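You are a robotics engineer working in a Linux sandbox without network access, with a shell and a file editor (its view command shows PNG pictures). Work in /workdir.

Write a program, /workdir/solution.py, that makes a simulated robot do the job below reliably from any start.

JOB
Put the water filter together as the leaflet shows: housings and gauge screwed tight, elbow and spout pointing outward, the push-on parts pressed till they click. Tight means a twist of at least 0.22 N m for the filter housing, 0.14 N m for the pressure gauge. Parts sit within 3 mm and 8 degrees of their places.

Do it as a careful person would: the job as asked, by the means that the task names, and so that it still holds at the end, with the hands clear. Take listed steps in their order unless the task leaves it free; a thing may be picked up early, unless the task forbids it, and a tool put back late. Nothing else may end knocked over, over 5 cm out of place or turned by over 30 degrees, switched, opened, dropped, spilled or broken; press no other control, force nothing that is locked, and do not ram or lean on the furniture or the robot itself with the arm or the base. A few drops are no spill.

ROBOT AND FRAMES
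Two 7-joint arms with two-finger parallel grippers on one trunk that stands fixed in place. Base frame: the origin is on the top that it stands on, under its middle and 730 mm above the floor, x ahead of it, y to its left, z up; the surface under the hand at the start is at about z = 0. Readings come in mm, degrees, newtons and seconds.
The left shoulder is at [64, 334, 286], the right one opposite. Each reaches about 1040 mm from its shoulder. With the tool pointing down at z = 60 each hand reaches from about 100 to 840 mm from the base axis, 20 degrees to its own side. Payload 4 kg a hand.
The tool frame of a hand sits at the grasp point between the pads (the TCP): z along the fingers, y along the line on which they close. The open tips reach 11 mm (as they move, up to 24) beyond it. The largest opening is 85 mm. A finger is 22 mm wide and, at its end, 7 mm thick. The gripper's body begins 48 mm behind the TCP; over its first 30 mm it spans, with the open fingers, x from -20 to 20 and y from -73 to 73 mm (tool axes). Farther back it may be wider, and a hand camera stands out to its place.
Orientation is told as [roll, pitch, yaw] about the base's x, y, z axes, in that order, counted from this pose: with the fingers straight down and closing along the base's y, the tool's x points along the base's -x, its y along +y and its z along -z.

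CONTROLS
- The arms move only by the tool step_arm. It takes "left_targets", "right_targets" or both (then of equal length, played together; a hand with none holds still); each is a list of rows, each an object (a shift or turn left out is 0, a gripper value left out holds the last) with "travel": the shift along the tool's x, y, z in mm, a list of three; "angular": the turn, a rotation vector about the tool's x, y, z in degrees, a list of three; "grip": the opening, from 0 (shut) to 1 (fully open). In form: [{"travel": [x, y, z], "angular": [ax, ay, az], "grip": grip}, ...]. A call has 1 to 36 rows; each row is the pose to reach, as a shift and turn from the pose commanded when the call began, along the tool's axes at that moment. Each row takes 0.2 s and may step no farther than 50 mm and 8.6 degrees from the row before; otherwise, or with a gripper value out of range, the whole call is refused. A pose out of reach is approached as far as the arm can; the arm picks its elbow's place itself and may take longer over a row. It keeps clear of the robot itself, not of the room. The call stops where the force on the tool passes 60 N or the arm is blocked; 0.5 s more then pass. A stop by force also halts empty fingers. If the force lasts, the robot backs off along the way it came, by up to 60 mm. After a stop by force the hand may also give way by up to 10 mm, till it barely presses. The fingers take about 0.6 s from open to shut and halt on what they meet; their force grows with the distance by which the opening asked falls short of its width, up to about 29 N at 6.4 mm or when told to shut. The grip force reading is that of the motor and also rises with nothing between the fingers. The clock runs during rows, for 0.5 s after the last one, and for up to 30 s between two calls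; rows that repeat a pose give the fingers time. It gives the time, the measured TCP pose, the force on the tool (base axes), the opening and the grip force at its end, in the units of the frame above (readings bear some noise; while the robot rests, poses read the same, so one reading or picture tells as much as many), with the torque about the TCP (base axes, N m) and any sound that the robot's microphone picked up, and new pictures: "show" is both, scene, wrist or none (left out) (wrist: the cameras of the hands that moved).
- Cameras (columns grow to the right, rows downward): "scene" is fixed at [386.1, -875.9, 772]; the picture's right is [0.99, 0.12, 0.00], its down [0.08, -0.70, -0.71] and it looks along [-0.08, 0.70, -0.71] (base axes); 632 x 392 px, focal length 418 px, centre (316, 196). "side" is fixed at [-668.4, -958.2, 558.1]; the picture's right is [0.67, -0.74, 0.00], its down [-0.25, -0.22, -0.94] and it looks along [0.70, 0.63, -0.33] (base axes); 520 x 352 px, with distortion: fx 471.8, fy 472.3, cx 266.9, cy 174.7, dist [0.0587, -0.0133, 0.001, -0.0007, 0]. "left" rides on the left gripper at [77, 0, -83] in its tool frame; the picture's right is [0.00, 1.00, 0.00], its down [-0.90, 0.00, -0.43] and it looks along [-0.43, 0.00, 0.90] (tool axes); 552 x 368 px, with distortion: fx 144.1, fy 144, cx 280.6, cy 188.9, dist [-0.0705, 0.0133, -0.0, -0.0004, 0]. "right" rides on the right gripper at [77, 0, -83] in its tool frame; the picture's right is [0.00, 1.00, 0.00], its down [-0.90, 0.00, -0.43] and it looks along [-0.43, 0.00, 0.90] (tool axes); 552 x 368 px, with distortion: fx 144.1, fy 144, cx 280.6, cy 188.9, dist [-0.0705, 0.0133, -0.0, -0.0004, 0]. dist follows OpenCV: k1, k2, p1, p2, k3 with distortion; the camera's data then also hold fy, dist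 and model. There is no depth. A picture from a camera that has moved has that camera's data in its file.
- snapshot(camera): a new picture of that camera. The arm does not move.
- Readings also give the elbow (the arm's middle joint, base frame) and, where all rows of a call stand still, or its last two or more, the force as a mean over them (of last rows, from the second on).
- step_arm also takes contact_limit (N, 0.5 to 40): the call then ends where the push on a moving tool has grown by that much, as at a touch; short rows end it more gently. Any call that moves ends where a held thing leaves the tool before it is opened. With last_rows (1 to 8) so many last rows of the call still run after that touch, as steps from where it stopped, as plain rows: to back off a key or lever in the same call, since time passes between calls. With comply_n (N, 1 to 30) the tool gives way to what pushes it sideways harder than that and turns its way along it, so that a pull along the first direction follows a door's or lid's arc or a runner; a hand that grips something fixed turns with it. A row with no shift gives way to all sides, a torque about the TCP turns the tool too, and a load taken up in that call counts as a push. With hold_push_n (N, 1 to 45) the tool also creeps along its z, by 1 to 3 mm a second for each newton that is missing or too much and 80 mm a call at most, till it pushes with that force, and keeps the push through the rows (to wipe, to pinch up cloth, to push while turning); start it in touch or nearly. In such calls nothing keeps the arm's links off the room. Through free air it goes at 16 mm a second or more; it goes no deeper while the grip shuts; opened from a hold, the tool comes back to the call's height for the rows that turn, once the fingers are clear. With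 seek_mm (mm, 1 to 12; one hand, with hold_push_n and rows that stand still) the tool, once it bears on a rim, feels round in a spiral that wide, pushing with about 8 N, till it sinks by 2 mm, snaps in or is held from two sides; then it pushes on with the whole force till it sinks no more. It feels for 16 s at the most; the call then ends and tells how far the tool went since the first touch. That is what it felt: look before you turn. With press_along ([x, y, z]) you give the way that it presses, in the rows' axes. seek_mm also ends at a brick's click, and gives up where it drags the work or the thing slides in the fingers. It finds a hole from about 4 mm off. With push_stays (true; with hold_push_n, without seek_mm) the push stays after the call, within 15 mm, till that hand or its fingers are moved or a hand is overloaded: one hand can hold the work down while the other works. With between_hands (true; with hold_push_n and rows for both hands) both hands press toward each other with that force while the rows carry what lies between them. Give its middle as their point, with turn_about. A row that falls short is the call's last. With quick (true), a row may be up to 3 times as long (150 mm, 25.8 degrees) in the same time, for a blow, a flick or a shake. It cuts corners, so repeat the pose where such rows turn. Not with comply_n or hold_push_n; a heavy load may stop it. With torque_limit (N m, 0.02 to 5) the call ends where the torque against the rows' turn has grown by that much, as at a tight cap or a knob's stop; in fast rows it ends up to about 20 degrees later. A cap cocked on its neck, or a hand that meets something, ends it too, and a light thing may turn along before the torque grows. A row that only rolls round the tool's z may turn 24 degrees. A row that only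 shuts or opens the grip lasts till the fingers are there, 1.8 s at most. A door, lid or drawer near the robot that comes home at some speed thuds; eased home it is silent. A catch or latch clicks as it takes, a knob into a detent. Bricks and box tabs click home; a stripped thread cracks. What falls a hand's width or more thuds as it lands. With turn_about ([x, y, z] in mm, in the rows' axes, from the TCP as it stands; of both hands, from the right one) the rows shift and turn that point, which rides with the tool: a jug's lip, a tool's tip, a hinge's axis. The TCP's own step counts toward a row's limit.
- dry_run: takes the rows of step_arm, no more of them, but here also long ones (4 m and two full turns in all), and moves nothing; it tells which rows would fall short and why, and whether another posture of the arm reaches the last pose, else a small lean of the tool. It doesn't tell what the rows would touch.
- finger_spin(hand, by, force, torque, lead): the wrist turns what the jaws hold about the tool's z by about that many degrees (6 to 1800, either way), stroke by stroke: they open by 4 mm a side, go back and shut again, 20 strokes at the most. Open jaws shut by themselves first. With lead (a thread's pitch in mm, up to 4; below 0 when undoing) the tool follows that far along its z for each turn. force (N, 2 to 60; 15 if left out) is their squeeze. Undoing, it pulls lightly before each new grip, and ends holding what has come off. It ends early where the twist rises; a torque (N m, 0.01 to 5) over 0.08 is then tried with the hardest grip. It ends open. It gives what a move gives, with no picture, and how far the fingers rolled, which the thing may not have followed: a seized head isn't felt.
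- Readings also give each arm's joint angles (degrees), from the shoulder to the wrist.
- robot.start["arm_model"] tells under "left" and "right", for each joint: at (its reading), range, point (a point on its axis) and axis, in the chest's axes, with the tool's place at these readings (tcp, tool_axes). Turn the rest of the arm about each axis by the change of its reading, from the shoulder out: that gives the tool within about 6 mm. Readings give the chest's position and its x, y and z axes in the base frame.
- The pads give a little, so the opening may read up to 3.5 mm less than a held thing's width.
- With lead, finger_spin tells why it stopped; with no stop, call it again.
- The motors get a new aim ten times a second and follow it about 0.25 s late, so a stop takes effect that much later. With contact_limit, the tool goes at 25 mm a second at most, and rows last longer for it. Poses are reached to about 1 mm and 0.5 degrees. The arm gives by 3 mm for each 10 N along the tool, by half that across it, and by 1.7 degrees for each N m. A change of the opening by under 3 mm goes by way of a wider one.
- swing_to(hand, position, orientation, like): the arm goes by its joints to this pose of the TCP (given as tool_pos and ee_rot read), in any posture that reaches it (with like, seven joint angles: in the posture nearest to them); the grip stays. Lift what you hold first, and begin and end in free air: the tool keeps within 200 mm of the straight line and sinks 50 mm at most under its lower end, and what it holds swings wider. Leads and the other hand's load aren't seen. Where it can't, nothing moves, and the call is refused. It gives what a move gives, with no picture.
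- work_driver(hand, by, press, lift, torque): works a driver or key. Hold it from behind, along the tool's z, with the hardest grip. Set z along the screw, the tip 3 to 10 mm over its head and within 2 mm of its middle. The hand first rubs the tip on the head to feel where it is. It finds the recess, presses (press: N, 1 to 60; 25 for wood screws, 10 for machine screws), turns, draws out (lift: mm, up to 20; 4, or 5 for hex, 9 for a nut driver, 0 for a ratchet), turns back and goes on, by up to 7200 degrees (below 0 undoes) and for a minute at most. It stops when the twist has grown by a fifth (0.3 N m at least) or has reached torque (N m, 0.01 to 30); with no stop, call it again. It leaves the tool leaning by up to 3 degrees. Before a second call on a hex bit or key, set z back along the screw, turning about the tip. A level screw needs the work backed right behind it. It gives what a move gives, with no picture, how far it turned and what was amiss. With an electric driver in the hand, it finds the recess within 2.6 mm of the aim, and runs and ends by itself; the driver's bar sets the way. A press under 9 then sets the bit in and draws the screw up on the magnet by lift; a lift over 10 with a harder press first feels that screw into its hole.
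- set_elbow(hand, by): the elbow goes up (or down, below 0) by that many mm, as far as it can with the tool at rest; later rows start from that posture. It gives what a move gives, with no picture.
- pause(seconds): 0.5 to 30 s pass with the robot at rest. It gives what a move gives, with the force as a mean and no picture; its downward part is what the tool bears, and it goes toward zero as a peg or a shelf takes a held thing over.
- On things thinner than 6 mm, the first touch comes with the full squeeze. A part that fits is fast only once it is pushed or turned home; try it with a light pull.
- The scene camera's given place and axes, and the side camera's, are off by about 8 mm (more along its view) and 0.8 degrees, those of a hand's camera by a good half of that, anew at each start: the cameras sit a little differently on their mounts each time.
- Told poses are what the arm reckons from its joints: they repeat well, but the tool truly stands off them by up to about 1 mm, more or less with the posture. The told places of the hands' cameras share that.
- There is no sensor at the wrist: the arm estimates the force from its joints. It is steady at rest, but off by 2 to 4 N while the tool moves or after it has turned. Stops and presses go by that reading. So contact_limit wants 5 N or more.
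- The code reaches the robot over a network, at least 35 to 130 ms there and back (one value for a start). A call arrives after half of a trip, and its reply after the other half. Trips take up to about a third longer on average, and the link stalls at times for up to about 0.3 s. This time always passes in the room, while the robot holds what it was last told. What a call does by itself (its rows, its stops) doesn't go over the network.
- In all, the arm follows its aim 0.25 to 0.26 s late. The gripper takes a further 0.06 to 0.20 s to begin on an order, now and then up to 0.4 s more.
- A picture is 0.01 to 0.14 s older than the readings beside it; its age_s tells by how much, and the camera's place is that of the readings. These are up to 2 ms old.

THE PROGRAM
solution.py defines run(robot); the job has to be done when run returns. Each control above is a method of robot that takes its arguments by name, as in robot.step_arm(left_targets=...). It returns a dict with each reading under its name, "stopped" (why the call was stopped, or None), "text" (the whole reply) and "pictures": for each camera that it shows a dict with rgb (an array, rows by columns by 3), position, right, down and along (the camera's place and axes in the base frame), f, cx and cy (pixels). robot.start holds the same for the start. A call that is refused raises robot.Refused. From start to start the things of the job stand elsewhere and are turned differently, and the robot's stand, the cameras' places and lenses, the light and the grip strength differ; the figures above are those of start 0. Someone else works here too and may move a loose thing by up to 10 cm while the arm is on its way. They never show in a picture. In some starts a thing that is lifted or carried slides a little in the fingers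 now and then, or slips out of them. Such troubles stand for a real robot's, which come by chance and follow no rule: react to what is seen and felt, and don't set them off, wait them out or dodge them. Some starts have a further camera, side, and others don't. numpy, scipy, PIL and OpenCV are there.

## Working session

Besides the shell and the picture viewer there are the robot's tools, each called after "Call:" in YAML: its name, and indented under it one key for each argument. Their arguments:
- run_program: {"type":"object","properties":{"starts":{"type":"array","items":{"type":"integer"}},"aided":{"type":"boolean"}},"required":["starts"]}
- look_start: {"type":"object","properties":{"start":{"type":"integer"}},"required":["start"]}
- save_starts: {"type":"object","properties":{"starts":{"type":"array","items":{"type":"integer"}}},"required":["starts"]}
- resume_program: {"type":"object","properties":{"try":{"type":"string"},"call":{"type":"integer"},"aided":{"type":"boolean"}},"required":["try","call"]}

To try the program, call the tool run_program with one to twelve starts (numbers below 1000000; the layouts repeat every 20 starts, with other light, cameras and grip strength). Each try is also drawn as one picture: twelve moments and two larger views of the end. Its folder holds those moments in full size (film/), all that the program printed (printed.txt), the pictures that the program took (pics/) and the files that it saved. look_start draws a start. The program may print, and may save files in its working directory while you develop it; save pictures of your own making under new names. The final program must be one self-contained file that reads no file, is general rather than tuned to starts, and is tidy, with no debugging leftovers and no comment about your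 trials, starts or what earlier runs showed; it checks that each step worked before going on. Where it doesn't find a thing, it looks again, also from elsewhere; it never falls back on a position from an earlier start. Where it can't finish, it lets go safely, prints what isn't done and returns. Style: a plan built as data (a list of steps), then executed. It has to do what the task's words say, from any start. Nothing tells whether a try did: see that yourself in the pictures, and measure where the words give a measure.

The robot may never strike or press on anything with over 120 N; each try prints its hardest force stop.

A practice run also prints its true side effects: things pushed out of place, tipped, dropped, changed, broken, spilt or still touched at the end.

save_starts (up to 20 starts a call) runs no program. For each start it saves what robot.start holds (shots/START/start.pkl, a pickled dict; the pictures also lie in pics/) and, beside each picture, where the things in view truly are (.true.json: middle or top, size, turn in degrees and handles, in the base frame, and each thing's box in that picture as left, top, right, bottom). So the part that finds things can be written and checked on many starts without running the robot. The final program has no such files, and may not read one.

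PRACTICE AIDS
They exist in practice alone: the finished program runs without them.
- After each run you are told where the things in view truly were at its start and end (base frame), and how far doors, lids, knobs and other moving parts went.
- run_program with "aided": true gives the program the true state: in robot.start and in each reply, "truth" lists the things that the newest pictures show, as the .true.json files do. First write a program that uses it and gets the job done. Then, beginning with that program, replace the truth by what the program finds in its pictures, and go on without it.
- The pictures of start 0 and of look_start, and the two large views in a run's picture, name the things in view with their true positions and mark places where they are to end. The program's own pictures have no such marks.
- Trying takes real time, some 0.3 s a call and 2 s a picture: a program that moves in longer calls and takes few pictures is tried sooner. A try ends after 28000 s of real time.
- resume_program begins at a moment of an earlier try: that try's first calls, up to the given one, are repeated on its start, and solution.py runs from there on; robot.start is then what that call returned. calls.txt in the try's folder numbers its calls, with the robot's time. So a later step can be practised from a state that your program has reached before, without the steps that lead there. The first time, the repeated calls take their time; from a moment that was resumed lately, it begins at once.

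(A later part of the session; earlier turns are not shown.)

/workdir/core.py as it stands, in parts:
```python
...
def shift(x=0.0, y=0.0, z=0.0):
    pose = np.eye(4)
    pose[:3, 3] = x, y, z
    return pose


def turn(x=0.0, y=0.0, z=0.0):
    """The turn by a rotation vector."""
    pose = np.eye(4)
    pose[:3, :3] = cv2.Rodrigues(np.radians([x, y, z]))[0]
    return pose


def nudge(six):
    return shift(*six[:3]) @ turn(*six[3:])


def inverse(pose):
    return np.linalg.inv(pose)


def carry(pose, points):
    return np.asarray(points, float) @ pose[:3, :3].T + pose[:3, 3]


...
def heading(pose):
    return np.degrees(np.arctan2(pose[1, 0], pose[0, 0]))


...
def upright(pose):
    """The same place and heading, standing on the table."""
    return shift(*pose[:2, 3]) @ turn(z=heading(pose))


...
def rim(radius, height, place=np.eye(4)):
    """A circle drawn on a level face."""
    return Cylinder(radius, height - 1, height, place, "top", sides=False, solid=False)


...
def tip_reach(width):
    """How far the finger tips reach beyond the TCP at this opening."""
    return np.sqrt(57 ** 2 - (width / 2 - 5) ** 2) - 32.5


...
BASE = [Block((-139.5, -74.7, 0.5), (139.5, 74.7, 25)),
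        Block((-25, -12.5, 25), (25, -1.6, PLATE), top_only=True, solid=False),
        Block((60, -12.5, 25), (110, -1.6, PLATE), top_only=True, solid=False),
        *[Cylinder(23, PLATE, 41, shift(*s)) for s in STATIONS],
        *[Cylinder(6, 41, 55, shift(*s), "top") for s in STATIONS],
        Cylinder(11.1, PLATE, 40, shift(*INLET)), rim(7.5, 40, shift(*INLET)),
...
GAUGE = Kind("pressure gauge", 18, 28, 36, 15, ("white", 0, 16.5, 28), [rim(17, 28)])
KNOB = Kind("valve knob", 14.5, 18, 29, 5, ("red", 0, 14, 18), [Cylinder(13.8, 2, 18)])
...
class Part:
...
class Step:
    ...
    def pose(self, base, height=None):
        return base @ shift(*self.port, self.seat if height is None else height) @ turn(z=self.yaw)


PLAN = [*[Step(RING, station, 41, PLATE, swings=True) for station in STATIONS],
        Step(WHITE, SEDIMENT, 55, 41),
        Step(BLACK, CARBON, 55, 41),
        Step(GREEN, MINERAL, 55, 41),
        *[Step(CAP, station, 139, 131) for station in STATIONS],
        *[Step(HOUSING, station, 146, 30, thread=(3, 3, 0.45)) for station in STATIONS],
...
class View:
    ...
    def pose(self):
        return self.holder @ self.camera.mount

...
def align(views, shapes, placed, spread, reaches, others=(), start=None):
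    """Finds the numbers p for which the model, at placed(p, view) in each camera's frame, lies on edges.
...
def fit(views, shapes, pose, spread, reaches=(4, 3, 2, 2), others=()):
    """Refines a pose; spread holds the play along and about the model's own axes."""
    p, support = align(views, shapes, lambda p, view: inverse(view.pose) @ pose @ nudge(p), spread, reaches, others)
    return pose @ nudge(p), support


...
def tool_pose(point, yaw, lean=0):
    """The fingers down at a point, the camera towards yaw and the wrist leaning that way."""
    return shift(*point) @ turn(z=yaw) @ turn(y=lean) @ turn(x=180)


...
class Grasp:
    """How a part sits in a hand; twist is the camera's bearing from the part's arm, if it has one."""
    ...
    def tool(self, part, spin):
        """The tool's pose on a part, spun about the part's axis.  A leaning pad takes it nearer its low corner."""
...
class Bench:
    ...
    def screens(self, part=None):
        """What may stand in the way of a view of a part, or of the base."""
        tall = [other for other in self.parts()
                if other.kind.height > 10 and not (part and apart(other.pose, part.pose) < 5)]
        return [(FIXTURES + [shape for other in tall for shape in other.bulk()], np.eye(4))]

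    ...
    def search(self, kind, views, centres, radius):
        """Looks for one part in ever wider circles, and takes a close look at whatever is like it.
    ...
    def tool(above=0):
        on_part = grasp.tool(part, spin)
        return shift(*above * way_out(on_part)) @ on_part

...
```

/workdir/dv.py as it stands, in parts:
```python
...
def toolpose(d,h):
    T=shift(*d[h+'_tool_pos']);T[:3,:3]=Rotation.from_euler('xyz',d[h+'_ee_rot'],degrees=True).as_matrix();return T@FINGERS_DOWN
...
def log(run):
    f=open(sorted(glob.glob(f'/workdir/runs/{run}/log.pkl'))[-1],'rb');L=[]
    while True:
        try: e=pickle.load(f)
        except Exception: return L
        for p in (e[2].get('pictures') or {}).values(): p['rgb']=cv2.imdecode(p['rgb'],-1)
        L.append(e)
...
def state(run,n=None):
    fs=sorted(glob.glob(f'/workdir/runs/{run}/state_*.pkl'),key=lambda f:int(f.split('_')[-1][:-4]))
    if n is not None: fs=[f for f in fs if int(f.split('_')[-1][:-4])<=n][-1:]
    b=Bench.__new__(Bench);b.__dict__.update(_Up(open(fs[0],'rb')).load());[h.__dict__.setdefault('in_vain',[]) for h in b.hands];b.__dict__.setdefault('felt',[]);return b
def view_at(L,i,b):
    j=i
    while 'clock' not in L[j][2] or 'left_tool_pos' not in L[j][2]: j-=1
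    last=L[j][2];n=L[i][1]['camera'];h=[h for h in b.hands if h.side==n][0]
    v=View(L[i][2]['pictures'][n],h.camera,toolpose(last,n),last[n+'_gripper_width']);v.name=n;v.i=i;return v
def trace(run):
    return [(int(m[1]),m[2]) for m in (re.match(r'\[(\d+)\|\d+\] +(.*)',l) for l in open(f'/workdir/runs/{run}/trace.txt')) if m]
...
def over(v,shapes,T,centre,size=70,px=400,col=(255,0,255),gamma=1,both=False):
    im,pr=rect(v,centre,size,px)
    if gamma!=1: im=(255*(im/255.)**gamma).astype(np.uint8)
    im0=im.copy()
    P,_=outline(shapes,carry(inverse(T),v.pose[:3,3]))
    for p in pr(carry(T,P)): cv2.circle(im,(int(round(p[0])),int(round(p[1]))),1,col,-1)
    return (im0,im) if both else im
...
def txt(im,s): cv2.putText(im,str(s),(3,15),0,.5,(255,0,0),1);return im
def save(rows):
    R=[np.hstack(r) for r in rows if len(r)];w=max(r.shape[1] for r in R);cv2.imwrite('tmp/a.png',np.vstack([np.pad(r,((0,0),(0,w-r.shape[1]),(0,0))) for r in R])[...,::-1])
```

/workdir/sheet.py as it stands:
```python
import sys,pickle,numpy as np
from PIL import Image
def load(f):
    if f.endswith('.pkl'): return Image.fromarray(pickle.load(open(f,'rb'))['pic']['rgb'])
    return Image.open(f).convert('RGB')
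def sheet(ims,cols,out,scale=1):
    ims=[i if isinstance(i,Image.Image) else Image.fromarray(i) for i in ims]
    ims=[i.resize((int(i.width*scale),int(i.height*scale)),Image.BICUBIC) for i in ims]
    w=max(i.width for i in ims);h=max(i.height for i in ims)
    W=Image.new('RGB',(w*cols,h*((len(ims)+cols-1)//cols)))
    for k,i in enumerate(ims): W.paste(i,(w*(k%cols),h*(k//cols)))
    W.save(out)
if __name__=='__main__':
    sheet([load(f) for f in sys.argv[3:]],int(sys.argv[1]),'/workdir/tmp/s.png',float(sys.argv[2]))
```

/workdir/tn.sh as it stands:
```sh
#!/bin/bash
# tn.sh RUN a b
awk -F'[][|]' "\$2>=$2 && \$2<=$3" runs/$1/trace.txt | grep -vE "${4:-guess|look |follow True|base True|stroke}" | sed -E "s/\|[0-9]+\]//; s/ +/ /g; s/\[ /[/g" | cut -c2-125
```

View /workdir/tmp/a.png

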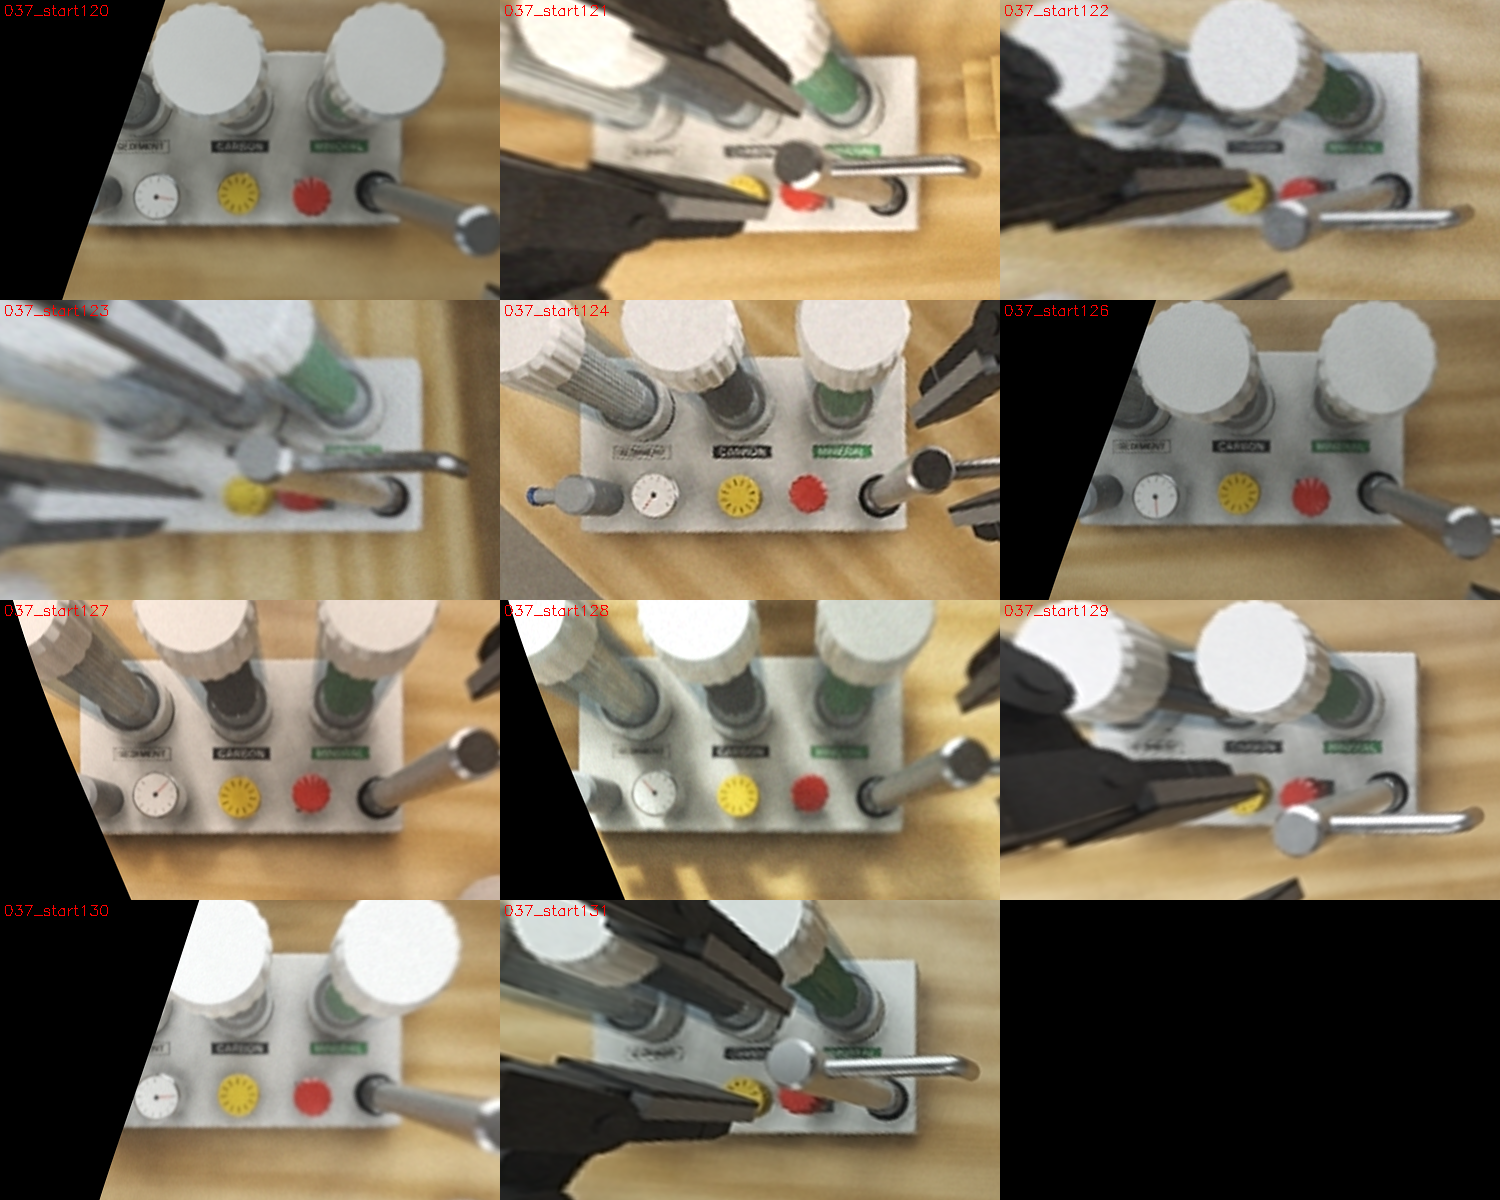

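```bash
cd /workdir && ./tn.sh 037_start129 560 2000 "guess|look |base True|stroke|follow True" | cut -c1-100 | head -90; cat > t55.py <<'E'
from dv import *
run='037_start125'
L=log(run);b=state(run,600)
row=[]
t0=toolpose(L[597][2],'left')
held=inverse(t0)@shift(2.3,-159.3,0)
g=Grasp(b.hands[0],-8,0);held=inverse(g.tool(Part(GAUGE,np.eye(4)),0))
for i,j in ((596,595),(600,599),(602,601)):
    v=view_at(L,i,b);T=toolpose(L[j][2],'left')@held
    a,o=over(v,GAUGE.shapes,T,carry(T,(0,0,28)),size=70,px=300,both=True)
    row+=[txt(o,i)]
im=cv2.imread(f'runs/{run}/film.png')[...,::-1];print(im.shape)
im2=cv2.imread(f'runs/037_start129/film.png')[...,::-1]
save([row,[im[-480:]],[im2[-480:]]])
E
python3 t55.py
```

```text
562 press 7 [209.4 223.2 35. ] -> [209.4 223.2 35. ] 
562 on [209.4 223.2 35. ] []
748 tight True []
751 STEP 16 month marker real 2708
751 CHOOSE 16 month marker (247, -226, 7, 0) ('right', 'lean', 8, 'tw', 0, 'yaw', -330) via None
764 load [-0.4 -0.4 0. -0. -0. -0. ] sup 0.75 0.75
766 load [0.2 -0.1 -0. -0. -0. -0. ] sup 0.74 0.74
769 press 7 [200.2 165.4 33.3] -> [199.2 165.4 26.2] snap 
769 on [199.2 165.4 26.2] ['snap']
772 seated [0.3 0.2 -0.5 0. 0. 0. ] sup 0.87 0.45 ['snap']
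773 STEP 17 valve knob real 2766
773 CHOOSE 17 valve knob (401, -218, 9, 0) ('left', 'lean', 4, 'tw', 0, 'yaw', -60) via None
789 load [-0.6 -0.5 0. -0. -0. -0. ] sup 0.67 0.67
791 load [0. -0.2 -0. -0. -0. 0. ] sup 0.70 0.70
817 peck 8 caught 57.4 found [-0.7 0.5] ['pop']
818 on [191.5 107.4 49.3] ['pop']
825 click 4 ['pop', 'snap']
828 load [0.1 -0.2 -0. -0. -0. 0. ] sup 0.73 0.73
830 load [0. -0. -0. -0. -0. -0.] sup 0.73 0.73
838 peck 2 caught 57.0 found [-1.4 -0.3] []
839 on [191.2 106.8 48.8] ['pop']
846 click 4 ['pop', 'snap']
849 load [-0. -0. -0. -0. -0. 0.] sup 0.73 0.73
851 load [0.1 -0. -0. 0. 0. 0. ] sup 0.68 0.68
859 peck 2 caught 57.5 found [-1.2 -0.3] ['pop']
860 on [191.5 107.8 49.2] ['pop']
866 click 3 ['pop', 'snap']
869 load [-0.1 0. -0. -0. -0. -0. ] sup 0.75 0.75
871 load [0.1 -0. -0. 0. 0. 0. ] sup 0.66 0.66
879 peck 2 caught 57.4 found [-1.1 0.4] []
880 on [191.3 107.4 49.8] ['pop']
887 click 4 ['pop', 'snap']
890 load [-0. -0. -0. -0. -0. 0.] sup 0.70 0.70
892 load [0.1 0. -0. 0. 0. -0. ] sup 0.67 0.67
900 peck 2 caught 57.4 found [-1.8 -0.1] []
901 on [191.1 108. 48.3] ['pop']
907 click 3 ['pop', 'snap']
910 load [-0.1 -0. -0. -0. -0. -0. ] sup 0.68 0.68
912 load [0. 0. 0. 0. 0. -0.] sup 0.68 0.68
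920 peck 2 caught 57.5 found [-0.7 0.3] ['pop']
921 on [191.7 107.9 50.3] ['pop']
928 click 4 ['pop', 'snap']
928 TROUBLE the valve knob does not click home
932 load [0. 0. -0. -0. -0. -0.] sup 0.72 0.72
936 stood ('knob', 240, -160, 10, 0)
940 STOCK 17 17 []
940 STEP 17 valve knob real 3115
940 CHOOSE 17 valve knob (240, -160, 9, 0) ('left', 'lean', 4, 'tw', 0, 'yaw', 0) via None
951 load [-1. -0.5 0. 0. -0. 0. ] sup 0.63 0.63
953 load [-0.1 -0.2 -0. 0. 0. 0. ] sup 0.66 0.66
997 peck 14 caught 57.5 found [-2.4 0.2] []
998 on [190.7 106.5 48.7] ['pop']
1005 click 4 ['pop', 'snap']
1008 load [0. -0.1 0. -0. 0. -0. ] sup 0.67 0.67
1010 load [-0. 0. 0. 0. 0. 0.] sup 0.70 0.70
1078 peck 22 caught 57.6 found [-2.2 0.8] []
1079 on [191.1 106.3 49.8] ['pop']
1085 click 3 ['pop', 'snap']
1088 load [-0. -0.1 0. -0. 0. -0. ] sup 0.70 0.70
1090 load [-0.1 -0. 0. 0. 0. 0. ] sup 0.69 0.69
1116 peck 8 caught 57.6 found [-1.7 0.3] []
1117 on [190.6 108.3 49.6] ['pop']
1123 click 3 ['pop', 'snap']
1126 load [0. 0. -0. -0. 0. -0.] sup 0.72 0.72
1128 load [-0.1 0. 0. 0. 0. 0. ] sup 0.73 0.73
1172 peck 14 caught 57.7 found [-2.1 0.1] []
1173 on [190.5 107.9 48.8] []
1181 click 4 ['snap']
1182 seated [0.6 -0.6 1.2 0. 0. 0. ] sup 0.76 0.76 ['snap']
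1183 STEP 18 inlet elbow real 3551
1183 CHOOSE 18 inlet elbow (429, -39, 20, 0) ('right', 'lean', 4, 'tw', 20, 'yaw', 0) via None
1199 load [-0.3 -0.7 0. -0. 0. 0.8] sup 0.76 0.76
1201 load [-0.1 -0. 0. 0. 0. -0.4] sup 0.74 0.74
1204 press 7 [217.1 278.4 26.3] -> [217. 278.4 26.3] 
1204 on [217. 278.4 26.3] ['snap']
1207 seated [0.5 -0.3 0.6 0. 0. 0.3] sup 0.73 0.44 ['snap']
1208 STEP 19 spout real 3613
1208 CHOOSE 19 spout (371, 515, 70, 0) ('left', 'lean', 0, 'tw', 20, 'yaw', 0) via None
1224 load [-0.2 -0.4 0. 0. -0. -1.2] sup 0.64 0.64
1224 top [0.2 -0.9 -0. ] sup 0.67
1226 load [0.5 -0. 0. 0. -0. -0.4] sup 0.69 0.69
1226 top [0.3 -0.5 -0. ] sup 0.76
1229 press 7 [181.6 49.3 34.8] -> [181.6 49.2 34.8] 
1229 on [181.6 49.2 34.8] ['snap']
1232 seated [0.6 0.5 2.4 0. 0. 1.7] sup 0.77 0.76 ['snap']
(1000, 1280, 3)
```

View /workdir/tmp/a.png

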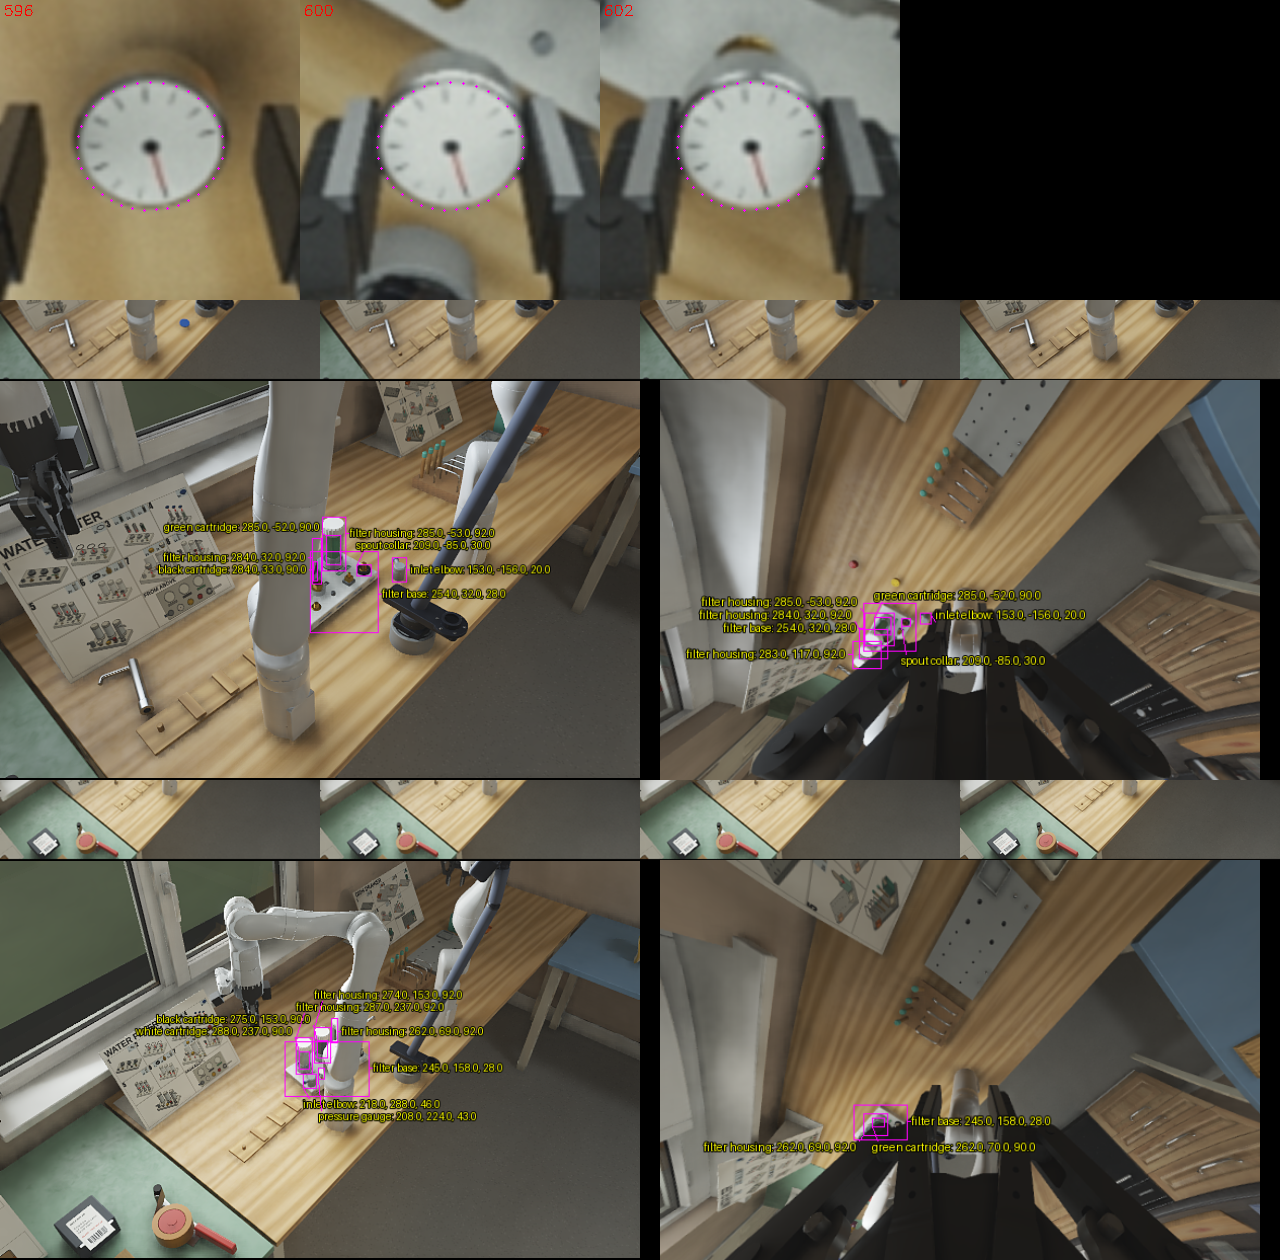

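```bash
cd /workdir && for r in runs/03[67]_start*; do awk -v r=${r##*/} '/CHOOSE/{k=$4" "$5} / load /{s=$0; gsub(/[][]/," ",s); n=split(s,a," "); if (a[5]<-1) print r,k,a[1],a[3],a[4],a[5],a[10],a[11]}' $r/trace.txt; done; for s in 120 122 128 130; do echo == $s; awk '/STEP 17/{f=1} /STEP 18/{f=0} f' runs/037_start$s/trace.txt | grep -E "peck| on |click|TROUBLE" | cut -c1-90; done; grep -A3 "STEP 14" runs/037_start129/trace.txt | head -2; awk '/STEP 14/{f=1} /STEP 15/{f=0} f' runs/037_start129/trace.txt | grep -E " on |seated"; for s in 120 123 124 130 131; do grep -B3 -A0 TROUBLE runs/037_start$s/trace.txt | grep -E "TROUBLE|peck" | sed "s/^/$s /" | cut -c1-100; done
```

```text
036_start100 sealing ring 104|252 -0.7 0.1 -1.2 0.66 0.66
036_start100 filter housing 403|825 0.6 -0.3 -11. 0.40 0.77
036_start102 pressure gauge 878|1579 -1.1 -0.3 -5. 0.29 0.57
036_start108 filter housing 575|1304 -0.3 0.4 -9. 0.39 0.48
036_start110 sealing ring 197|474 0. -0.3 -1.3 0.29 0.29
036_start116 filter housing 612|1793 1.6 -0.7 -5. 0.56 0.70
037_start123 filter housing 326|762 0.9 -0.5 -3. 0.44 0.71
037_start125 pressure gauge 600|1249 -2.1 -0.1 -5. 0.61 0.91
037_start130 filter housing 487|1096 1.4 -0.4 -2.9 0.38 0.57
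== 120
[730|1300]  peck 2 caught 57.2 found [-1.2 -0.3] []
[731|1301]  on [ 234.9 -186.6   50. ] ['pop']
[738|1307]  click 4 ['pop', 'snap']
[751|1319]  peck 2 caught 57.3 found [-1.3 -0.1] []
[752|1321]  on [ 234.5 -186.3   49.6] []
[767|1335]  click 7 ['pop', 'snap']
[777|1344]  peck 1 caught 55.8 found [-0.5  0. ] []
[778|1345]  on [ 236.9 -185.4   48.6] ['pop']
[786|1352]  click 5 ['pop', 'snap']
[793|1359]  on [ 235.9 -186.7   49.2] []
[802|1367]  click 4 ['snap']
== 122
[738|1361]  peck 2 caught 55.6 found [-0.8  0.1] ['pop', 'snap']
[739|1362]  on [210.6  73.4  49.7] ['pop', 'snap', 'pop']
[745|1368]  click 3 ['pop', 'snap']
[758|1381]  peck 2 caught 56.8 found [-1.3  0.1] []
[759|1382]  on [209.9  72.8  50.4] []
[767|1390]  click 4 ['snap']
== 128
[743|1494]  peck 2 caught 56.8 found [-0.2  0.6] ['pop']
[744|1495]  on [222.6  17.1  49.7] ['pop']
[750|1500]  click 3 ['pop', 'snap']
[763|1512]  peck 2 caught 57.0 found [-1.3 -0.3] []
[764|1514]  on [221.1  16.7  50.3] []
[773|1522]  click 5 ['snap']
== 130
[910|1810]  peck 2 caught 57.1 found [-0.3  1.3] ['pop']
[911|1811]  on [ 211.2 -177.3   50.3] ['pop']
[918|1818]  click 4 ['pop', 'snap']
[931|1832]  peck 2 caught 57.1 found [-1.4  0. ] []
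[932|1833]  on [ 210.7 -178.5   50.6] []
[947|1848]  click 7 ['pop', 'snap']
[954|1856]  on [ 211.5 -177.6   49.1] []
[964|1865]  click 5 ['snap']
[525|965] STEP 14 inlet screen real 2037
[525|965] CHOOSE 14 inlet screen (459, 272, 12, 0) ('right', 'lean', -22, 'tw', 0, 'yaw', -300) via None
[541|991]  on [217.8 279.1  26.2] []
[545|995]  seated [0.3 0.1 1.7 0.  0.  0. ] sup 0.98 0.96 []
120 [936|1497]  peck 37 caught 39.9 found [ 1.1 -1.9] []
120 [936|1497] TROUBLE the inlet elbow does not go on
123 [182|468] TROUBLE the green cartridge is not in the fingers
124 [274|508] TROUBLE the filter housing is not in the fingers
130 [388|788] TROUBLE the filter housing is not in the fingers
130 [449|957] TROUBLE the filter housing is not in the fingers
130 [816|1634] TROUBLE the month marker is not in the fingers
130 [982|1895] TROUBLE the inlet elbow is not in the fingers
131 [155|313] TROUBLE the sealing ring does not go on
```

```bash
cd /workdir && cat > t56.py <<'E'
from dv import *
import os
for run in sorted(os.listdir('runs')):
    if not re.match('03[567]_start',run): continue
    T=trace(run)
    a=[k for k,(n,s) in enumerate(T) if s.startswith('STEP 17')];z=[k for k,(n,s) in enumerate(T) if s.startswith('STEP 18')]
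    if not z: continue
    L=log(run);b=state(run,T[z[0]][0]);seg=T[a[0]:z[0]]
    first=[(n,s) for n,s in seg if s.startswith('on ')][0][0]
    nl=[n for n,s in seg if s.startswith('load') and n<first][-1]
    pk=[s for n,s in seg if s.startswith('peck') and n<=first]
    v=view_at(L,nl,b);tool=toolpose(L[nl+1][2],v.name);t2=toolpose(L[nl+2][2],v.name)
    ns=[n for n,s in seg if s.startswith('seated')][-1];v2=view_at(L,ns,b)
    b2,_=fit([v2],BASE,b.base,(3,3,0,0,0,1),others=b.screens())
    home=PLAN[17].pose(b2);seen,sup=fit([v2],KNOB.shapes,home,(2,2,0,0,0,0))
    R=turn(z=-heading(tool))[:2,:2];B=turn(z=-heading(b.base))[:2,:2]
    d=(seen-home)[:2,3]
    lean=re.search(r"'lean', (-?\d+)",[s for n,s in seg if s.startswith('CHOOSE')][-1])[1]
    f=np.array([float(x) for x in re.search(r'found \[(.*?)\]',pk[0])[1].split()]) if pk else None
    want=np.array(L[nl+1][1][v.name+'_targets'][-1]['travel']);t0=toolpose(L[nl-1][2],v.name);miss=(tool[:3,3]-carry(t0,want))[:2]
    print(run[4:],v.name[0],lean,'hb',round(heading(b.base)),'ht',round(heading(tool)),'miss',miss.round(1),'drift',(t2-tool)[:2,3].round(1),'dbase',(PLAN[17].pose(b2)-PLAN[17].pose(b.base))[:2,3].round(1),'seenB',(B@d).round(1), '' if f is None else f'PECK {pk[0].split()[1]} w{f} t{(R@f).round(1)}')
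E
python3 t56.py; ./tn.sh 037_start120 803 1000 | head -20
```

```text
start81 r -8 hb 86 ht 175 miss [0.1 0.1] drift [ 1.  -0.7] dbase [0.7 0.5] seenB [0.1 0.9] 
start83 r 4 hb -7 ht -76 miss [-0.4  0.5] drift [ 0.3 -0.5] dbase [0.2 0.2] seenB [-0.1 -1.1] 
start86 l 4 hb -94 ht -164 miss [0.4 0.3] drift [ 0.  -0.6] dbase [-0.1 -0.1] seenB [ 0.3 -1.5] PECK 2 w[-1.5  0.3] t[ 1.4 -0.7]
start89 l 4 hb -99 ht -169 miss [ 0.8 -0.7] drift [0.1 0.1] dbase [-0.9 -0.1] seenB [ 0.1 -1.4] PECK 22 w[-2.4  0.2] t[ 2.3 -0.7]
start92 l -8 hb -93 ht -22 miss [ 0.5 -0.8] drift [0.2 0.3] dbase [ 0.4 -0.7] seenB [-0.2 -0.1] 
start94 r 4 hb 91 ht 21 miss [0.2 0.7] drift [-0.8 -0.9] dbase [0.7 0.1] seenB [ 0.4 -1.5] 
start95 l -8 hb -88 ht 2 miss [-0.  -0.1] drift [-0.8 -0.4] dbase [0.6 0.8] seenB [0.5 0.6] 
start97 l 4 hb -94 ht -163 miss [-0.   0.5] drift [-0.2 -0.7] dbase [-0.5 -0. ] seenB [ 0.1 -1.6] PECK 1 w[0.9 0.1] t[-0.9  0.2]
start98 l -8 hb -96 ht -7 miss [-0.3  0.1] drift [ 0.7 -0.5] dbase [ 0.2 -0. ] seenB [-0.1  0.6] 
start100 l 0 hb -90 ht -161 miss [-1.   0.8] drift [ 0.  -0.5] dbase [-0.1 -0. ] seenB [ 0.4 -1.2] 
start101 r -8 hb 86 ht 176 miss [ 0.5 -0. ] drift [0.1 0.7] dbase [-0.7 -0.6] seenB [0.  0.9] PECK 2 w[-1.  -0.4] t[1.  0.5]
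start102 l 4 hb -89 ht -158 miss [-0.6 -0.4] drift [ 0.  -0.6] dbase [-0.1  0.3] seenB [ 0.5 -1.5] PECK 1 w[-0.3 -0.5] t[0.5 0.4]
start103 r 4 hb -6 ht -76 miss [-0.2 -0.6] drift [-0.3  0.1] dbase [-0.2  0.1] seenB [ 0.1 -1.1] 
start105 r -8 hb -90 ht 30 miss [ 0.2 -0.2] drift [-0.1  0.2] dbase [ 0.4 -0.4] seenB [-0.3  0.3] 
start108 l 4 hb -93 ht -164 miss [0.3 0.3] drift [ 0.5 -0.5] dbase [-0.3  0.8] seenB [ 0.6 -2. ] PECK 2 w[-1.2  1.8] t[ 0.6 -2.1]
start110 l 0 hb -91 ht -161 miss [-0.2  0.4] drift [-0.3 -1. ] dbase [0.4 0.3] seenB [-0.5  0.1] PECK 2 w[-0.9  0. ] t[ 0.9 -0.3]
start111 r -8 hb -88 ht 31 miss [-0.  -0.7] drift [0.1 0.2] dbase [-0.1 -0.2] seenB [-0.4  0.6] 
start113 r 4 hb 177 ht 118 miss [-0.   0.5] drift [-0.4  0.5] dbase [0.5 0.3] seenB [ 0.8 -1.4] 
start116 l 4 hb 3 ht -67 miss [ 0.1 -0.4] drift [-0.1 -0.2] dbase [-0.3 -0.2] seenB [ 0.2 -1.3] 
start87 l -8 hb -86 ht -26 miss [-0.3  0.3] drift [-0.5  0.2] dbase [-0.4  0.1] seenB [0.4 0.5] 
start99 l 4 hb -93 ht -163 miss [0.7 0.1] drift [-0.5  0.6] dbase [-0.4  0.1] seenB [ 0.3 -1.6] 
start120 l 0 hb -91 ht -161 miss [-0.   0.3] drift [ 0.2 -0.3] dbase [0.  0.9] seenB [ 0.7 -1.8] PECK 2 w[-1.2 -0.3] t[ 1.2 -0.1]
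start121 r -8 hb 85 ht 176 miss [-0.5 -0.8] drift [-0.1  0.4] dbase [ 0.  -0.5] seenB [0.4 0.8] 
start122 l 4 hb -88 ht -158 miss [ 0.1 -0.6] drift [-0.4  0.2] dbase [-0.1  0.2] seenB [ 0.5 -1.9] PECK 2 w[-0.8  0.1] t[ 0.7 -0.4]
start123 r 4 hb -8 ht -78 miss [0.1 0.7] drift [0.3 0.3] dbase [0.1 0.6] seenB [ 0.1 -1.2] 
start124 l -8 hb 178 ht -62 miss [ 0.1 -0.4] drift [-0.1  0.4] dbase [-0.7  0.3] seenB [-0.8  0.7] 
start126 l 4 hb -95 ht -166 miss [-0.4 -0.1] drift [-0.5  0.2] dbase [-0.7  0.5] seenB [ 0.3 -1.5] PECK 2 w[-1.2  0. ] t[ 1.2 -0.3]
start127 l -8 hb -87 ht -27 miss [-0.4  0.4] drift [0.7 0.1] dbase [0.  0.8] seenB [0. 0.] 
start128 l 4 hb -92 ht -162 miss [ 0.2 -0.6] drift [-0.2  0.5] dbase [-0.7  0. ] seenB [ 0.6 -1.5] PECK 2 w[-0.2  0.6] t[ 0.  -0.6]
start129 l 4 hb -98 ht -168 miss [ 0.3 -0.3] drift [-0.2  0. ] dbase [-0.2 -0.1] seenB [ 0.3 -1.8] PECK 8 w[-0.7  0.5] t[ 0.6 -0.6]
start130 l 0 hb -90 ht -160 miss [0.  0.4] drift [ 0.6 -0.8] dbase [-0.1 -0.1] seenB [ 0.3 -1.4] PECK 2 w[-0.3  1.3] t[-0.2 -1.3]
start131 r -8 hb -88 ht 32 miss [ 0.6 -1. ] drift [-0.4  0.7] dbase [ 0.1 -0.1] seenB [-0.1  0.1] 
803 seated [-0.7 -0.7 -3.4 0. 0. 0. ] sup 0.82 0.03 ['snap']
804 STEP 18 inlet elbow real 2707
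804 CHOOSE 18 inlet elbow (173, -392, 20, 0) ('right', 'lean', 30, 'tw', 20, 'yaw', 0) via None
820 load [0.3 -0.2 0. 0. -0. 0.7] sup 0.67 0.67
822 load [0. -0.1 0. 0. -0. 0.3] sup 0.59 0.59
825 press 7 [237. -11.3 40. ] -> [237.1 -11.2 39.9] 
936 peck 37 caught 39.9 found [1.1 -1.9] []
936 TROUBLE the inlet elbow does not go on
941 load [0.6 0.1 0. 0. -0. -0.6] sup 0.66 0.66
945 stood ('elbow', 471, -270, 20, 0)
950 STOCK 18 18 []
950 STEP 18 inlet elbow real 3018
950 CHOOSE 18 inlet elbow (470, -270, 20, 0) ('right', 'lean', 8, 'tw', 20, 'yaw', 0) via None
962 load [0.2 -0.3 0. -0. 0. 0.7] sup 0.73 0.73
964 load [0.1 0.1 0. -0. 0. -0.2] sup 0.69 0.69
967 press 7 [237.6 -13.4 25.8] -> [237.5 -13.4 25.8] 
967 on [237.5 -13.4 25.8] ['snap']
970 seated [0.5 0. -0. 0. 0. 0.5] sup 0.67 0.39 ['snap']
971 STEP 19 spout real 3060
971 CHOOSE 19 spout (83, 37, 70, 0) ('right', 'lean', 4, 'tw', 160, 'yaw', 0) via None
```

```bash
cd /workdir && cat > t57.py <<'E'
from dv import *
import os
from collections import defaultdict
D=defaultdict(list);N=Counter()
for run in sorted(os.listdir('runs')):
    if not re.match('03[567]_start',run): continue
    T=trace(run);L=log(run)
    for n,s in T:
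        if s.startswith('CHOOSE'):
            k=PLAN[int(s.split()[1])].kind.name.split()[-1];m=re.search(r"'lean', (-?\d+)",s);lean=m and m[1];first=True
        if s.startswith('on '): N[k]+=1
        if s.startswith('peck') and first:
            first=False;side='left' if 'left_targets' in L[n][1] else 'right';tool=toolpose(L[n][2],side)
            f=np.array([float(x) for x in re.search(r'found \[(.*?)\]',s)[1].split()]);f=turn(z=-heading(tool))[:2,:2]@f
            D[k].append(f"{run[9:]}:l{lean} n{s.split()[1]} z{s.split()[3]} ({f[0]:.1f},{f[1]:.1f})")
        if s.startswith('ease') and int(s.split()[1])>1: D['ease'].append(f'{run[9:]}:l{lean} n{s.split()[1]}')
for k in D:
    if k!='knob': print(k,N[k],'; '.join(D[k]))
E
python3 t57.py; ./tn.sh 037_start131 75 200 "guess|look " | head -24
```

```text
ease 0 81:l15 n2; 84:l0 n2; 87:l-4 n2; 89:l0 n2; 89:l8 n3; 97:l0 n2; 97:l8 n16; 100:l8 n4; 102:l8 n2; 105:l22 n6; 111:l15 n3; 113:l15 n2; 99:l0 n9; 125:l22 n7; 131:l15 n3
collar 34 81:l-4 n1 z30.3 (-0.5,0.6); 86:l-8 n5 z33.1 (-0.5,0.1); 94:l8 n1 z31.4 (-0.9,-0.4); 95:l4 n2 z32.3 (-1.0,-0.0); 97:l8 n4 z33.6 (-1.0,-0.3); 101:l-4 n18 z33.4 (-1.8,0.2); 102:l15 n28 z32.5 (-2.0,-0.9); 103:l30 n1 z31.0 (-0.8,-0.1); 105:l8 n4 z33.0 (-1.0,-0.3); 113:l30 n2 z32.7 (-1.3,0.8); 116:l30 n32 z34.4 (-2.8,-0.3); 99:l8 n6 z32.5 (-1.2,0.2); 123:l30 n4 z35.1 (-1.7,0.1); 125:l8 n3 z32.8 (-0.6,0.8); 127:l4 n4 z32.1 (-1.6,0.5); 131:l8 n2 z32.2 (-0.3,-0.2)
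gauge 33 83:l8 n3 z39.7 (-0.8,0.7); 101:l8 n5 z39.9 (-0.7,-1.0); 103:l22 n1 z39.9 (-0.5,-0.1); 113:l8 n19 z39.9 (-2.2,-0.5)
marker 32 83:l8 n2 z33.8 (0.5,-1.1); 86:l0 n2 z33.8 (0.6,0.6); 92:l30 n34 z36.5 (2.9,1.1); 95:l30 n37 z36.2 (-2.9,0.7); 100:l8 n2 z33.6 (-0.0,1.1); 102:l8 n1 z33.6 (0.0,-0.3); 110:l8 n1 z33.7 (-0.1,0.4); 116:l8 n2 z33.6 (-0.3,-0.7); 120:l8 n5 z33.9 (-0.1,1.2); 124:l8 n2 z33.8 (-0.2,1.3); 128:l8 n2 z34.0 (1.0,0.7); 130:l8 n2 z34.2 (0.5,1.2)
elbow 32 83:l0 n2 z39.6 (-0.7,0.7); 92:l8 n1 z35.7 (0.3,-0.4); 98:l8 n1 z39.9 (-0.6,-0.2); 100:l30 n31 z40.0 (-1.9,0.0); 101:l8 n4 z39.6 (-0.8,-0.5); 102:l-4 n1 z35.3 (-0.1,-0.3); 103:l0 n2 z40.0 (-0.3,0.4); 105:l4 n4 z40.0 (-1.6,-0.1); 110:l30 n13 z39.9 (-1.4,0.8); 110:l8 n37 z35.8 (-0.4,-0.5); 111:l-4 n16 z40.1 (-2.0,0.0); 113:l8 n3 z40.2 (0.5,-0.5); 116:l4 n9 z40.1 (-1.3,-0.7); 99:l4 n3 z40.0 (-0.3,-0.7); 120:l30 n37 z39.9 (-2.1,-0.5); 123:l0 n2 z39.1 (-0.9,0.5); 127:l-8 n6 z39.8 (-0.6,0.6); 130:l-8 n1 z39.8 (0.1,0.2)
spout 31 83:l8 n37 z53.1 (2.8,-1.3); 101:l0 n10 z52.8 (0.7,-0.2); 111:l0 n36 z53.0 (-2.4,0.4)
cartridge 105 84:l4 n37 z60.7 (1.6,-2.8); 95:l-22 n37 z44.8 (1.0,-1.2); 95:l0 n37 z45.7 (-0.1,-1.2); 95:l0 n37 z60.4 (0.4,-2.7); 97:l0 n1 z45.5 (0.2,0.1); 99:l0 n25 z59.5 (-2.7,0.6); 99:l0 n25 z59.3 (-2.3,0.5); 113:l4 n2 z55.0 (-0.9,-1.3); 129:l0 n2 z54.8 (-0.7,-1.0); 129:l0 n1 z54.7 (-0.6,-0.3)
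cap 104 86:l22 n1 z138.7 (0.1,-0.4); 92:l4 n3 z139.2 (1.1,-0.6); 94:l0 n7 z141.4 (0.4,-0.3); 99:l30 n8 z139.3 (-1.6,-0.6); 121:l30 n24 z138.6 (-2.1,-0.7); 122:l30 n8 z138.6 (-1.0,0.5); 126:l0 n4 z138.7 (-0.3,0.5); 130:l15 n1 z138.9 (-0.4,0.3)
valve 33 89:l30 n9 z35.8 (1.3,1.0); 94:l15 n2 z34.6 (-1.3,0.5); 95:l4 n2 z36.0 (0.9,0.2); 103:l8 n1 z30.2 (-0.5,0.1); 108:l8 n1 z34.8 (-0.0,0.8); 111:l8 n2 z37.2 (1.4,-0.2); 87:l8 n1 z34.8 (-1.1,0.1); 127:l8 n5 z34.8 (0.6,1.7); 130:l8 n5 z34.4 (0.4,1.0); 131:l8 n2 z35.2 (0.8,0.8)
screen 33 110:l0 n1 z39.6 (-0.5,-0.3)
75 ease 3 z 37.7
77 press 7 [283.2 149.4 32. ] -> [283.3 149.3 31.9] 
77 on [283.3 149.3 31.9] []
78 press 3 [283.3 149.3 31.9] -> [283.3 149.3 31.9] 
81 seated [0.7 -0.2 1.1 -0.1 1.3 0. ] sup 0.87 0.59 []
82 STEP 2 sealing ring real 540
82 CHOOSE 2 sealing ring (202, 373, 19, 0) ('left', 'lean', 22, 'tw', 0, 'yaw', -340) via None
85 follow True [-0.3 -1.8 0. 0. ] sup 0.98 like 0.92
87 follow True [-1.7 -0.9 0. 0. ] sup 0.91 like 0.97
90 follow True [-0.6 0.1 0. 0. ] sup 0.80 like 0.98
95 load [-2.1 0.1 -0.7 -0. 1.3 -0. ] sup 0.66 0.66
95 base True [1.2 -0.2 0. 0.1] sup 0.79
95 top [0.6 -0.1 0. ] sup 0.76
97 load [-1.1 0. -0.6 0. 1.1 0. ] sup 0.67 0.67
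97 base True [-0. -0.1 0. -0.1] sup 0.63
97 top [-0.3 0.6 0. ] sup 0.57
155 TROUBLE the sealing ring does not go on
159 load [-0.3 -0.1 -0.1 -0. 0. 0. ] sup 0.67 0.67
163 stood ('ring', 410, 30, 5, 0)
167 base True [0.8 0.7 0. 0.1] sup 0.80
167 STOCK 2 2 []
167 STEP 2 sealing ring real 688
167 CHOOSE 2 sealing ring (410, 30, 2, 0) ('left', 'lean', 4, 'tw', 0, 'yaw', 0) via None
169 follow True [3.1 -3.7 0. 0. ] sup 0.65 like 0.99
```

```bash
cd /workdir && cat > t58.py <<'E'
from dv import *
import os
for run in sorted(os.listdir('runs')):
    if not re.match('03[567]_start',run): continue
    T=trace(run)
    a=[k for k,(n,s) in enumerate(T) if s.startswith('STEP 15')]
    if not a: continue
    seg=T[a[-1]:];k=[k for k,(n,s) in enumerate(seg) if s.startswith('load')][0];nl=seg[k][0]
    nf=[n for n,s in seg[:k] if s.startswith('follow')][-1]
    lean=int(re.search(r"'lean', (-?\d+)",[s for n,s in seg[:k] if s.startswith('CHOOSE')][-1])[1])
    if abs(lean)>38: continue
    L=log(run);b=state(run,nl);v0=view_at(L,nf,b);v=view_at(L,nl,b);h=[h for h in b.hands if h.side==v.name][0]
    tg=toolpose(L[nf+1][2],v.name);tool=v.pose@inverse(v.camera.mount)
    nom=upright(tg@inverse(Grasp(h,lean,0).tool(Part(GAUGE,np.eye(4)),0)));nom[2,3]=0
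    out=[]
    for sh in ([rim(17,28)],[rim(16.6,28)],[rim(16.3,28)]):
        p,_=fit([v0],sh,nom,(4,4,0,0,0,0),(3,2,2));held=inverse(tg)@p;held[1,3]=0
        pivot=inverse(tool)@tool_pose(carry(tool,(0,0,tip_reach(36)-8)),heading(tool));R=[]
        for slide in (0,3,5,7,9,11):
            q,s=align([v],sh,lambda p,_:inverse(v.camera.mount)@pivot@nudge(p)@shift(z=slide)@inverse(pivot)@held,(1,.5,.1,0,.1,0),(3,2,2))
            R.append((s-.015*q[0]**2-.11*bool(slide),slide,q[0],s))
        m=max(R[1:]);out.append('%5.1f %.2f |%2d %5.1f d%5.2f'%(R[0][2],R[0][3],m[1],m[2],m[0]-R[0][0]))
    print(run[9:].ljust(3),'%3d'%lean,'   '.join(out))
E
python3 t58.py
```

```text
81    8   0.1 0.43 | 3   0.3 d-0.11     0.3 0.33 | 5  -0.7 d-0.01     0.4 0.35 | 5  -0.7 d 0.00
83    0   0.2 0.66 | 3  -1.8 d-0.09     0.1 0.83 | 3  -2.0 d-0.19     0.2 0.84 | 3  -2.0 d-0.23
86    8  -0.3 0.38 | 3  -1.8 d-0.05    -0.6 0.37 | 3  -1.9 d-0.07    -0.2 0.37 | 3  -2.1 d-0.10
89   -8   0.1 0.86 | 3  -1.7 d-0.15    -0.1 0.89 | 3  -2.1 d-0.22    -0.3 0.90 | 7  -0.1 d-0.46
92  -15   0.4 0.77 | 3  -1.1 d-0.13     0.7 0.76 | 3  -1.3 d 0.03     0.2 0.83 | 3  -1.4 d-0.06
94    8  -1.1 0.54 | 3   0.0 d-0.23    -0.3 0.63 | 5  -0.7 d-0.35    -0.2 0.59 | 5  -0.5 d-0.30
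95   22   0.3 0.81 | 3  -0.7 d-0.56     0.4 0.63 | 3  -0.5 d-0.36     0.8 0.53 | 3  -0.4 d-0.29
97    8   0.7 0.63 | 3  -1.5 d-0.17     1.4 0.57 | 3  -0.8 d-0.08     1.5 0.60 | 3  -0.7 d-0.17
98   -8   0.7 0.80 | 3  -1.1 d-0.08     0.6 0.88 | 9  -1.2 d-0.46    -0.5 0.90 | 7  -0.5 d-0.48
100   8  -0.5 0.54 | 3  -0.0 d-0.17    -0.1 0.48 | 5  -0.7 d-0.16     0.3 0.41 | 3  -1.1 d-0.12
101   8  -0.0 0.60 | 5  -1.0 d-0.22    -0.1 0.54 | 5  -0.8 d-0.11    -0.2 0.49 | 5  -0.8 d-0.08
102   8   0.7 0.29 | 5  -1.2 d 0.16     1.1 0.37 | 5  -0.4 d 0.04     1.4 0.45 | 3   1.4 d-0.06
103  22  -0.2 0.82 | 3  -1.0 d-0.34    -0.3 0.87 | 3  -0.7 d-0.37    -0.5 0.86 | 3  -0.7 d-0.37
105  -8  -0.3 0.80 | 3  -0.1 d-0.44    -0.6 0.94 | 5   0.0 d-0.60    -0.3 0.84 | 7  -0.3 d-0.50
108  15   0.4 0.71 | 5  -2.3 d-0.52     0.9 0.51 | 3  -1.7 d-0.19     1.2 0.44 | 3  -1.4 d-0.10
110   8   0.9 0.40 | 3  -1.0 d-0.15     1.3 0.33 | 3  -0.6 d-0.06     1.4 0.33 | 3  -0.6 d-0.05
111  -8   0.1 0.82 | 3  -1.6 d-0.13     0.3 0.88 | 3  -1.9 d-0.17     0.0 0.90 | 7   0.3 d-0.51
113   8  -1.4 0.75 | 3  -0.3 d-0.39    -1.3 0.72 | 3  -0.3 d-0.42    -1.2 0.74 | 3  -0.5 d-0.47
116  -8  -0.5 0.72 | 3  -1.1 d-0.32    -0.9 0.54 |11   1.1 d-0.18    -1.6 0.64 |11   1.2 d-0.24
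87    8   0.1 0.43 | 5  -0.5 d-0.16     0.2 0.38 | 3  -0.6 d-0.03    -0.0 0.35 | 3  -0.8 d-0.03
99   -8   0.1 0.66 | 3  -1.7 d-0.08    -0.3 0.77 | 3  -1.9 d-0.11    -0.2 0.85 | 3  -1.5 d-0.33
120   8   0.1 0.52 | 3  -1.6 d-0.22     0.4 0.53 | 3  -1.6 d-0.19     0.6 0.53 | 3  -1.3 d-0.19
121   8  -0.8 0.73 | 3  -0.2 d-0.31    -0.7 0.69 | 5  -0.8 d-0.24    -0.6 0.59 | 5  -0.6 d-0.13
122   8   0.7 0.50 | 3  -1.4 d-0.17     1.6 0.45 | 3  -0.6 d-0.08     1.7 0.45 | 3  -0.4 d-0.08
123   0   0.2 0.64 | 3  -0.4 d-0.35     0.4 0.80 | 3  -2.1 d-0.20     0.3 0.86 | 3  -1.7 d-0.42
124   8   0.1 0.81 | 3  -0.1 d-0.29    -0.6 0.91 | 3  -0.3 d-0.41     0.2 0.74 | 3  -0.3 d-0.26
125  -8  -0.3 0.61 | 3  -0.6 d 0.11     0.2 0.82 | 3  -1.9 d-0.06    -0.4 0.92 | 3  -1.9 d-0.32
126   8   0.3 0.59 | 3  -1.8 d-0.13     1.0 0.65 | 3  -1.5 d-0.19     1.2 0.62 | 3  -1.0 d-0.26
127   8   0.5 0.53 | 3  -1.6 d-0.13     1.2 0.53 | 3  -0.9 d-0.09     1.6 0.50 | 3  -0.5 d-0.07
128  15  -0.2 0.76 | 5  -1.8 d-0.60    -0.1 0.64 | 3  -0.3 d-0.42     0.1 0.49 | 3  -0.3 d-0.27
129  -8  -0.1 0.79 | 3  -1.1 d-0.41     0.1 0.89 | 3  -1.9 d-0.27    -0.3 0.91 | 3  -1.8 d-0.22
130   8  -0.4 0.45 | 3  -0.3 d-0.12    -0.7 0.57 | 5  -1.5 d-0.24    -0.2 0.56 | 3   0.8 d-0.22
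131  -8  -0.1 0.82 | 3   0.2 d-0.44    -0.2 0.83 | 3  -1.9 d-0.08    -0.2 0.97 | 7   0.0 d-0.57
```

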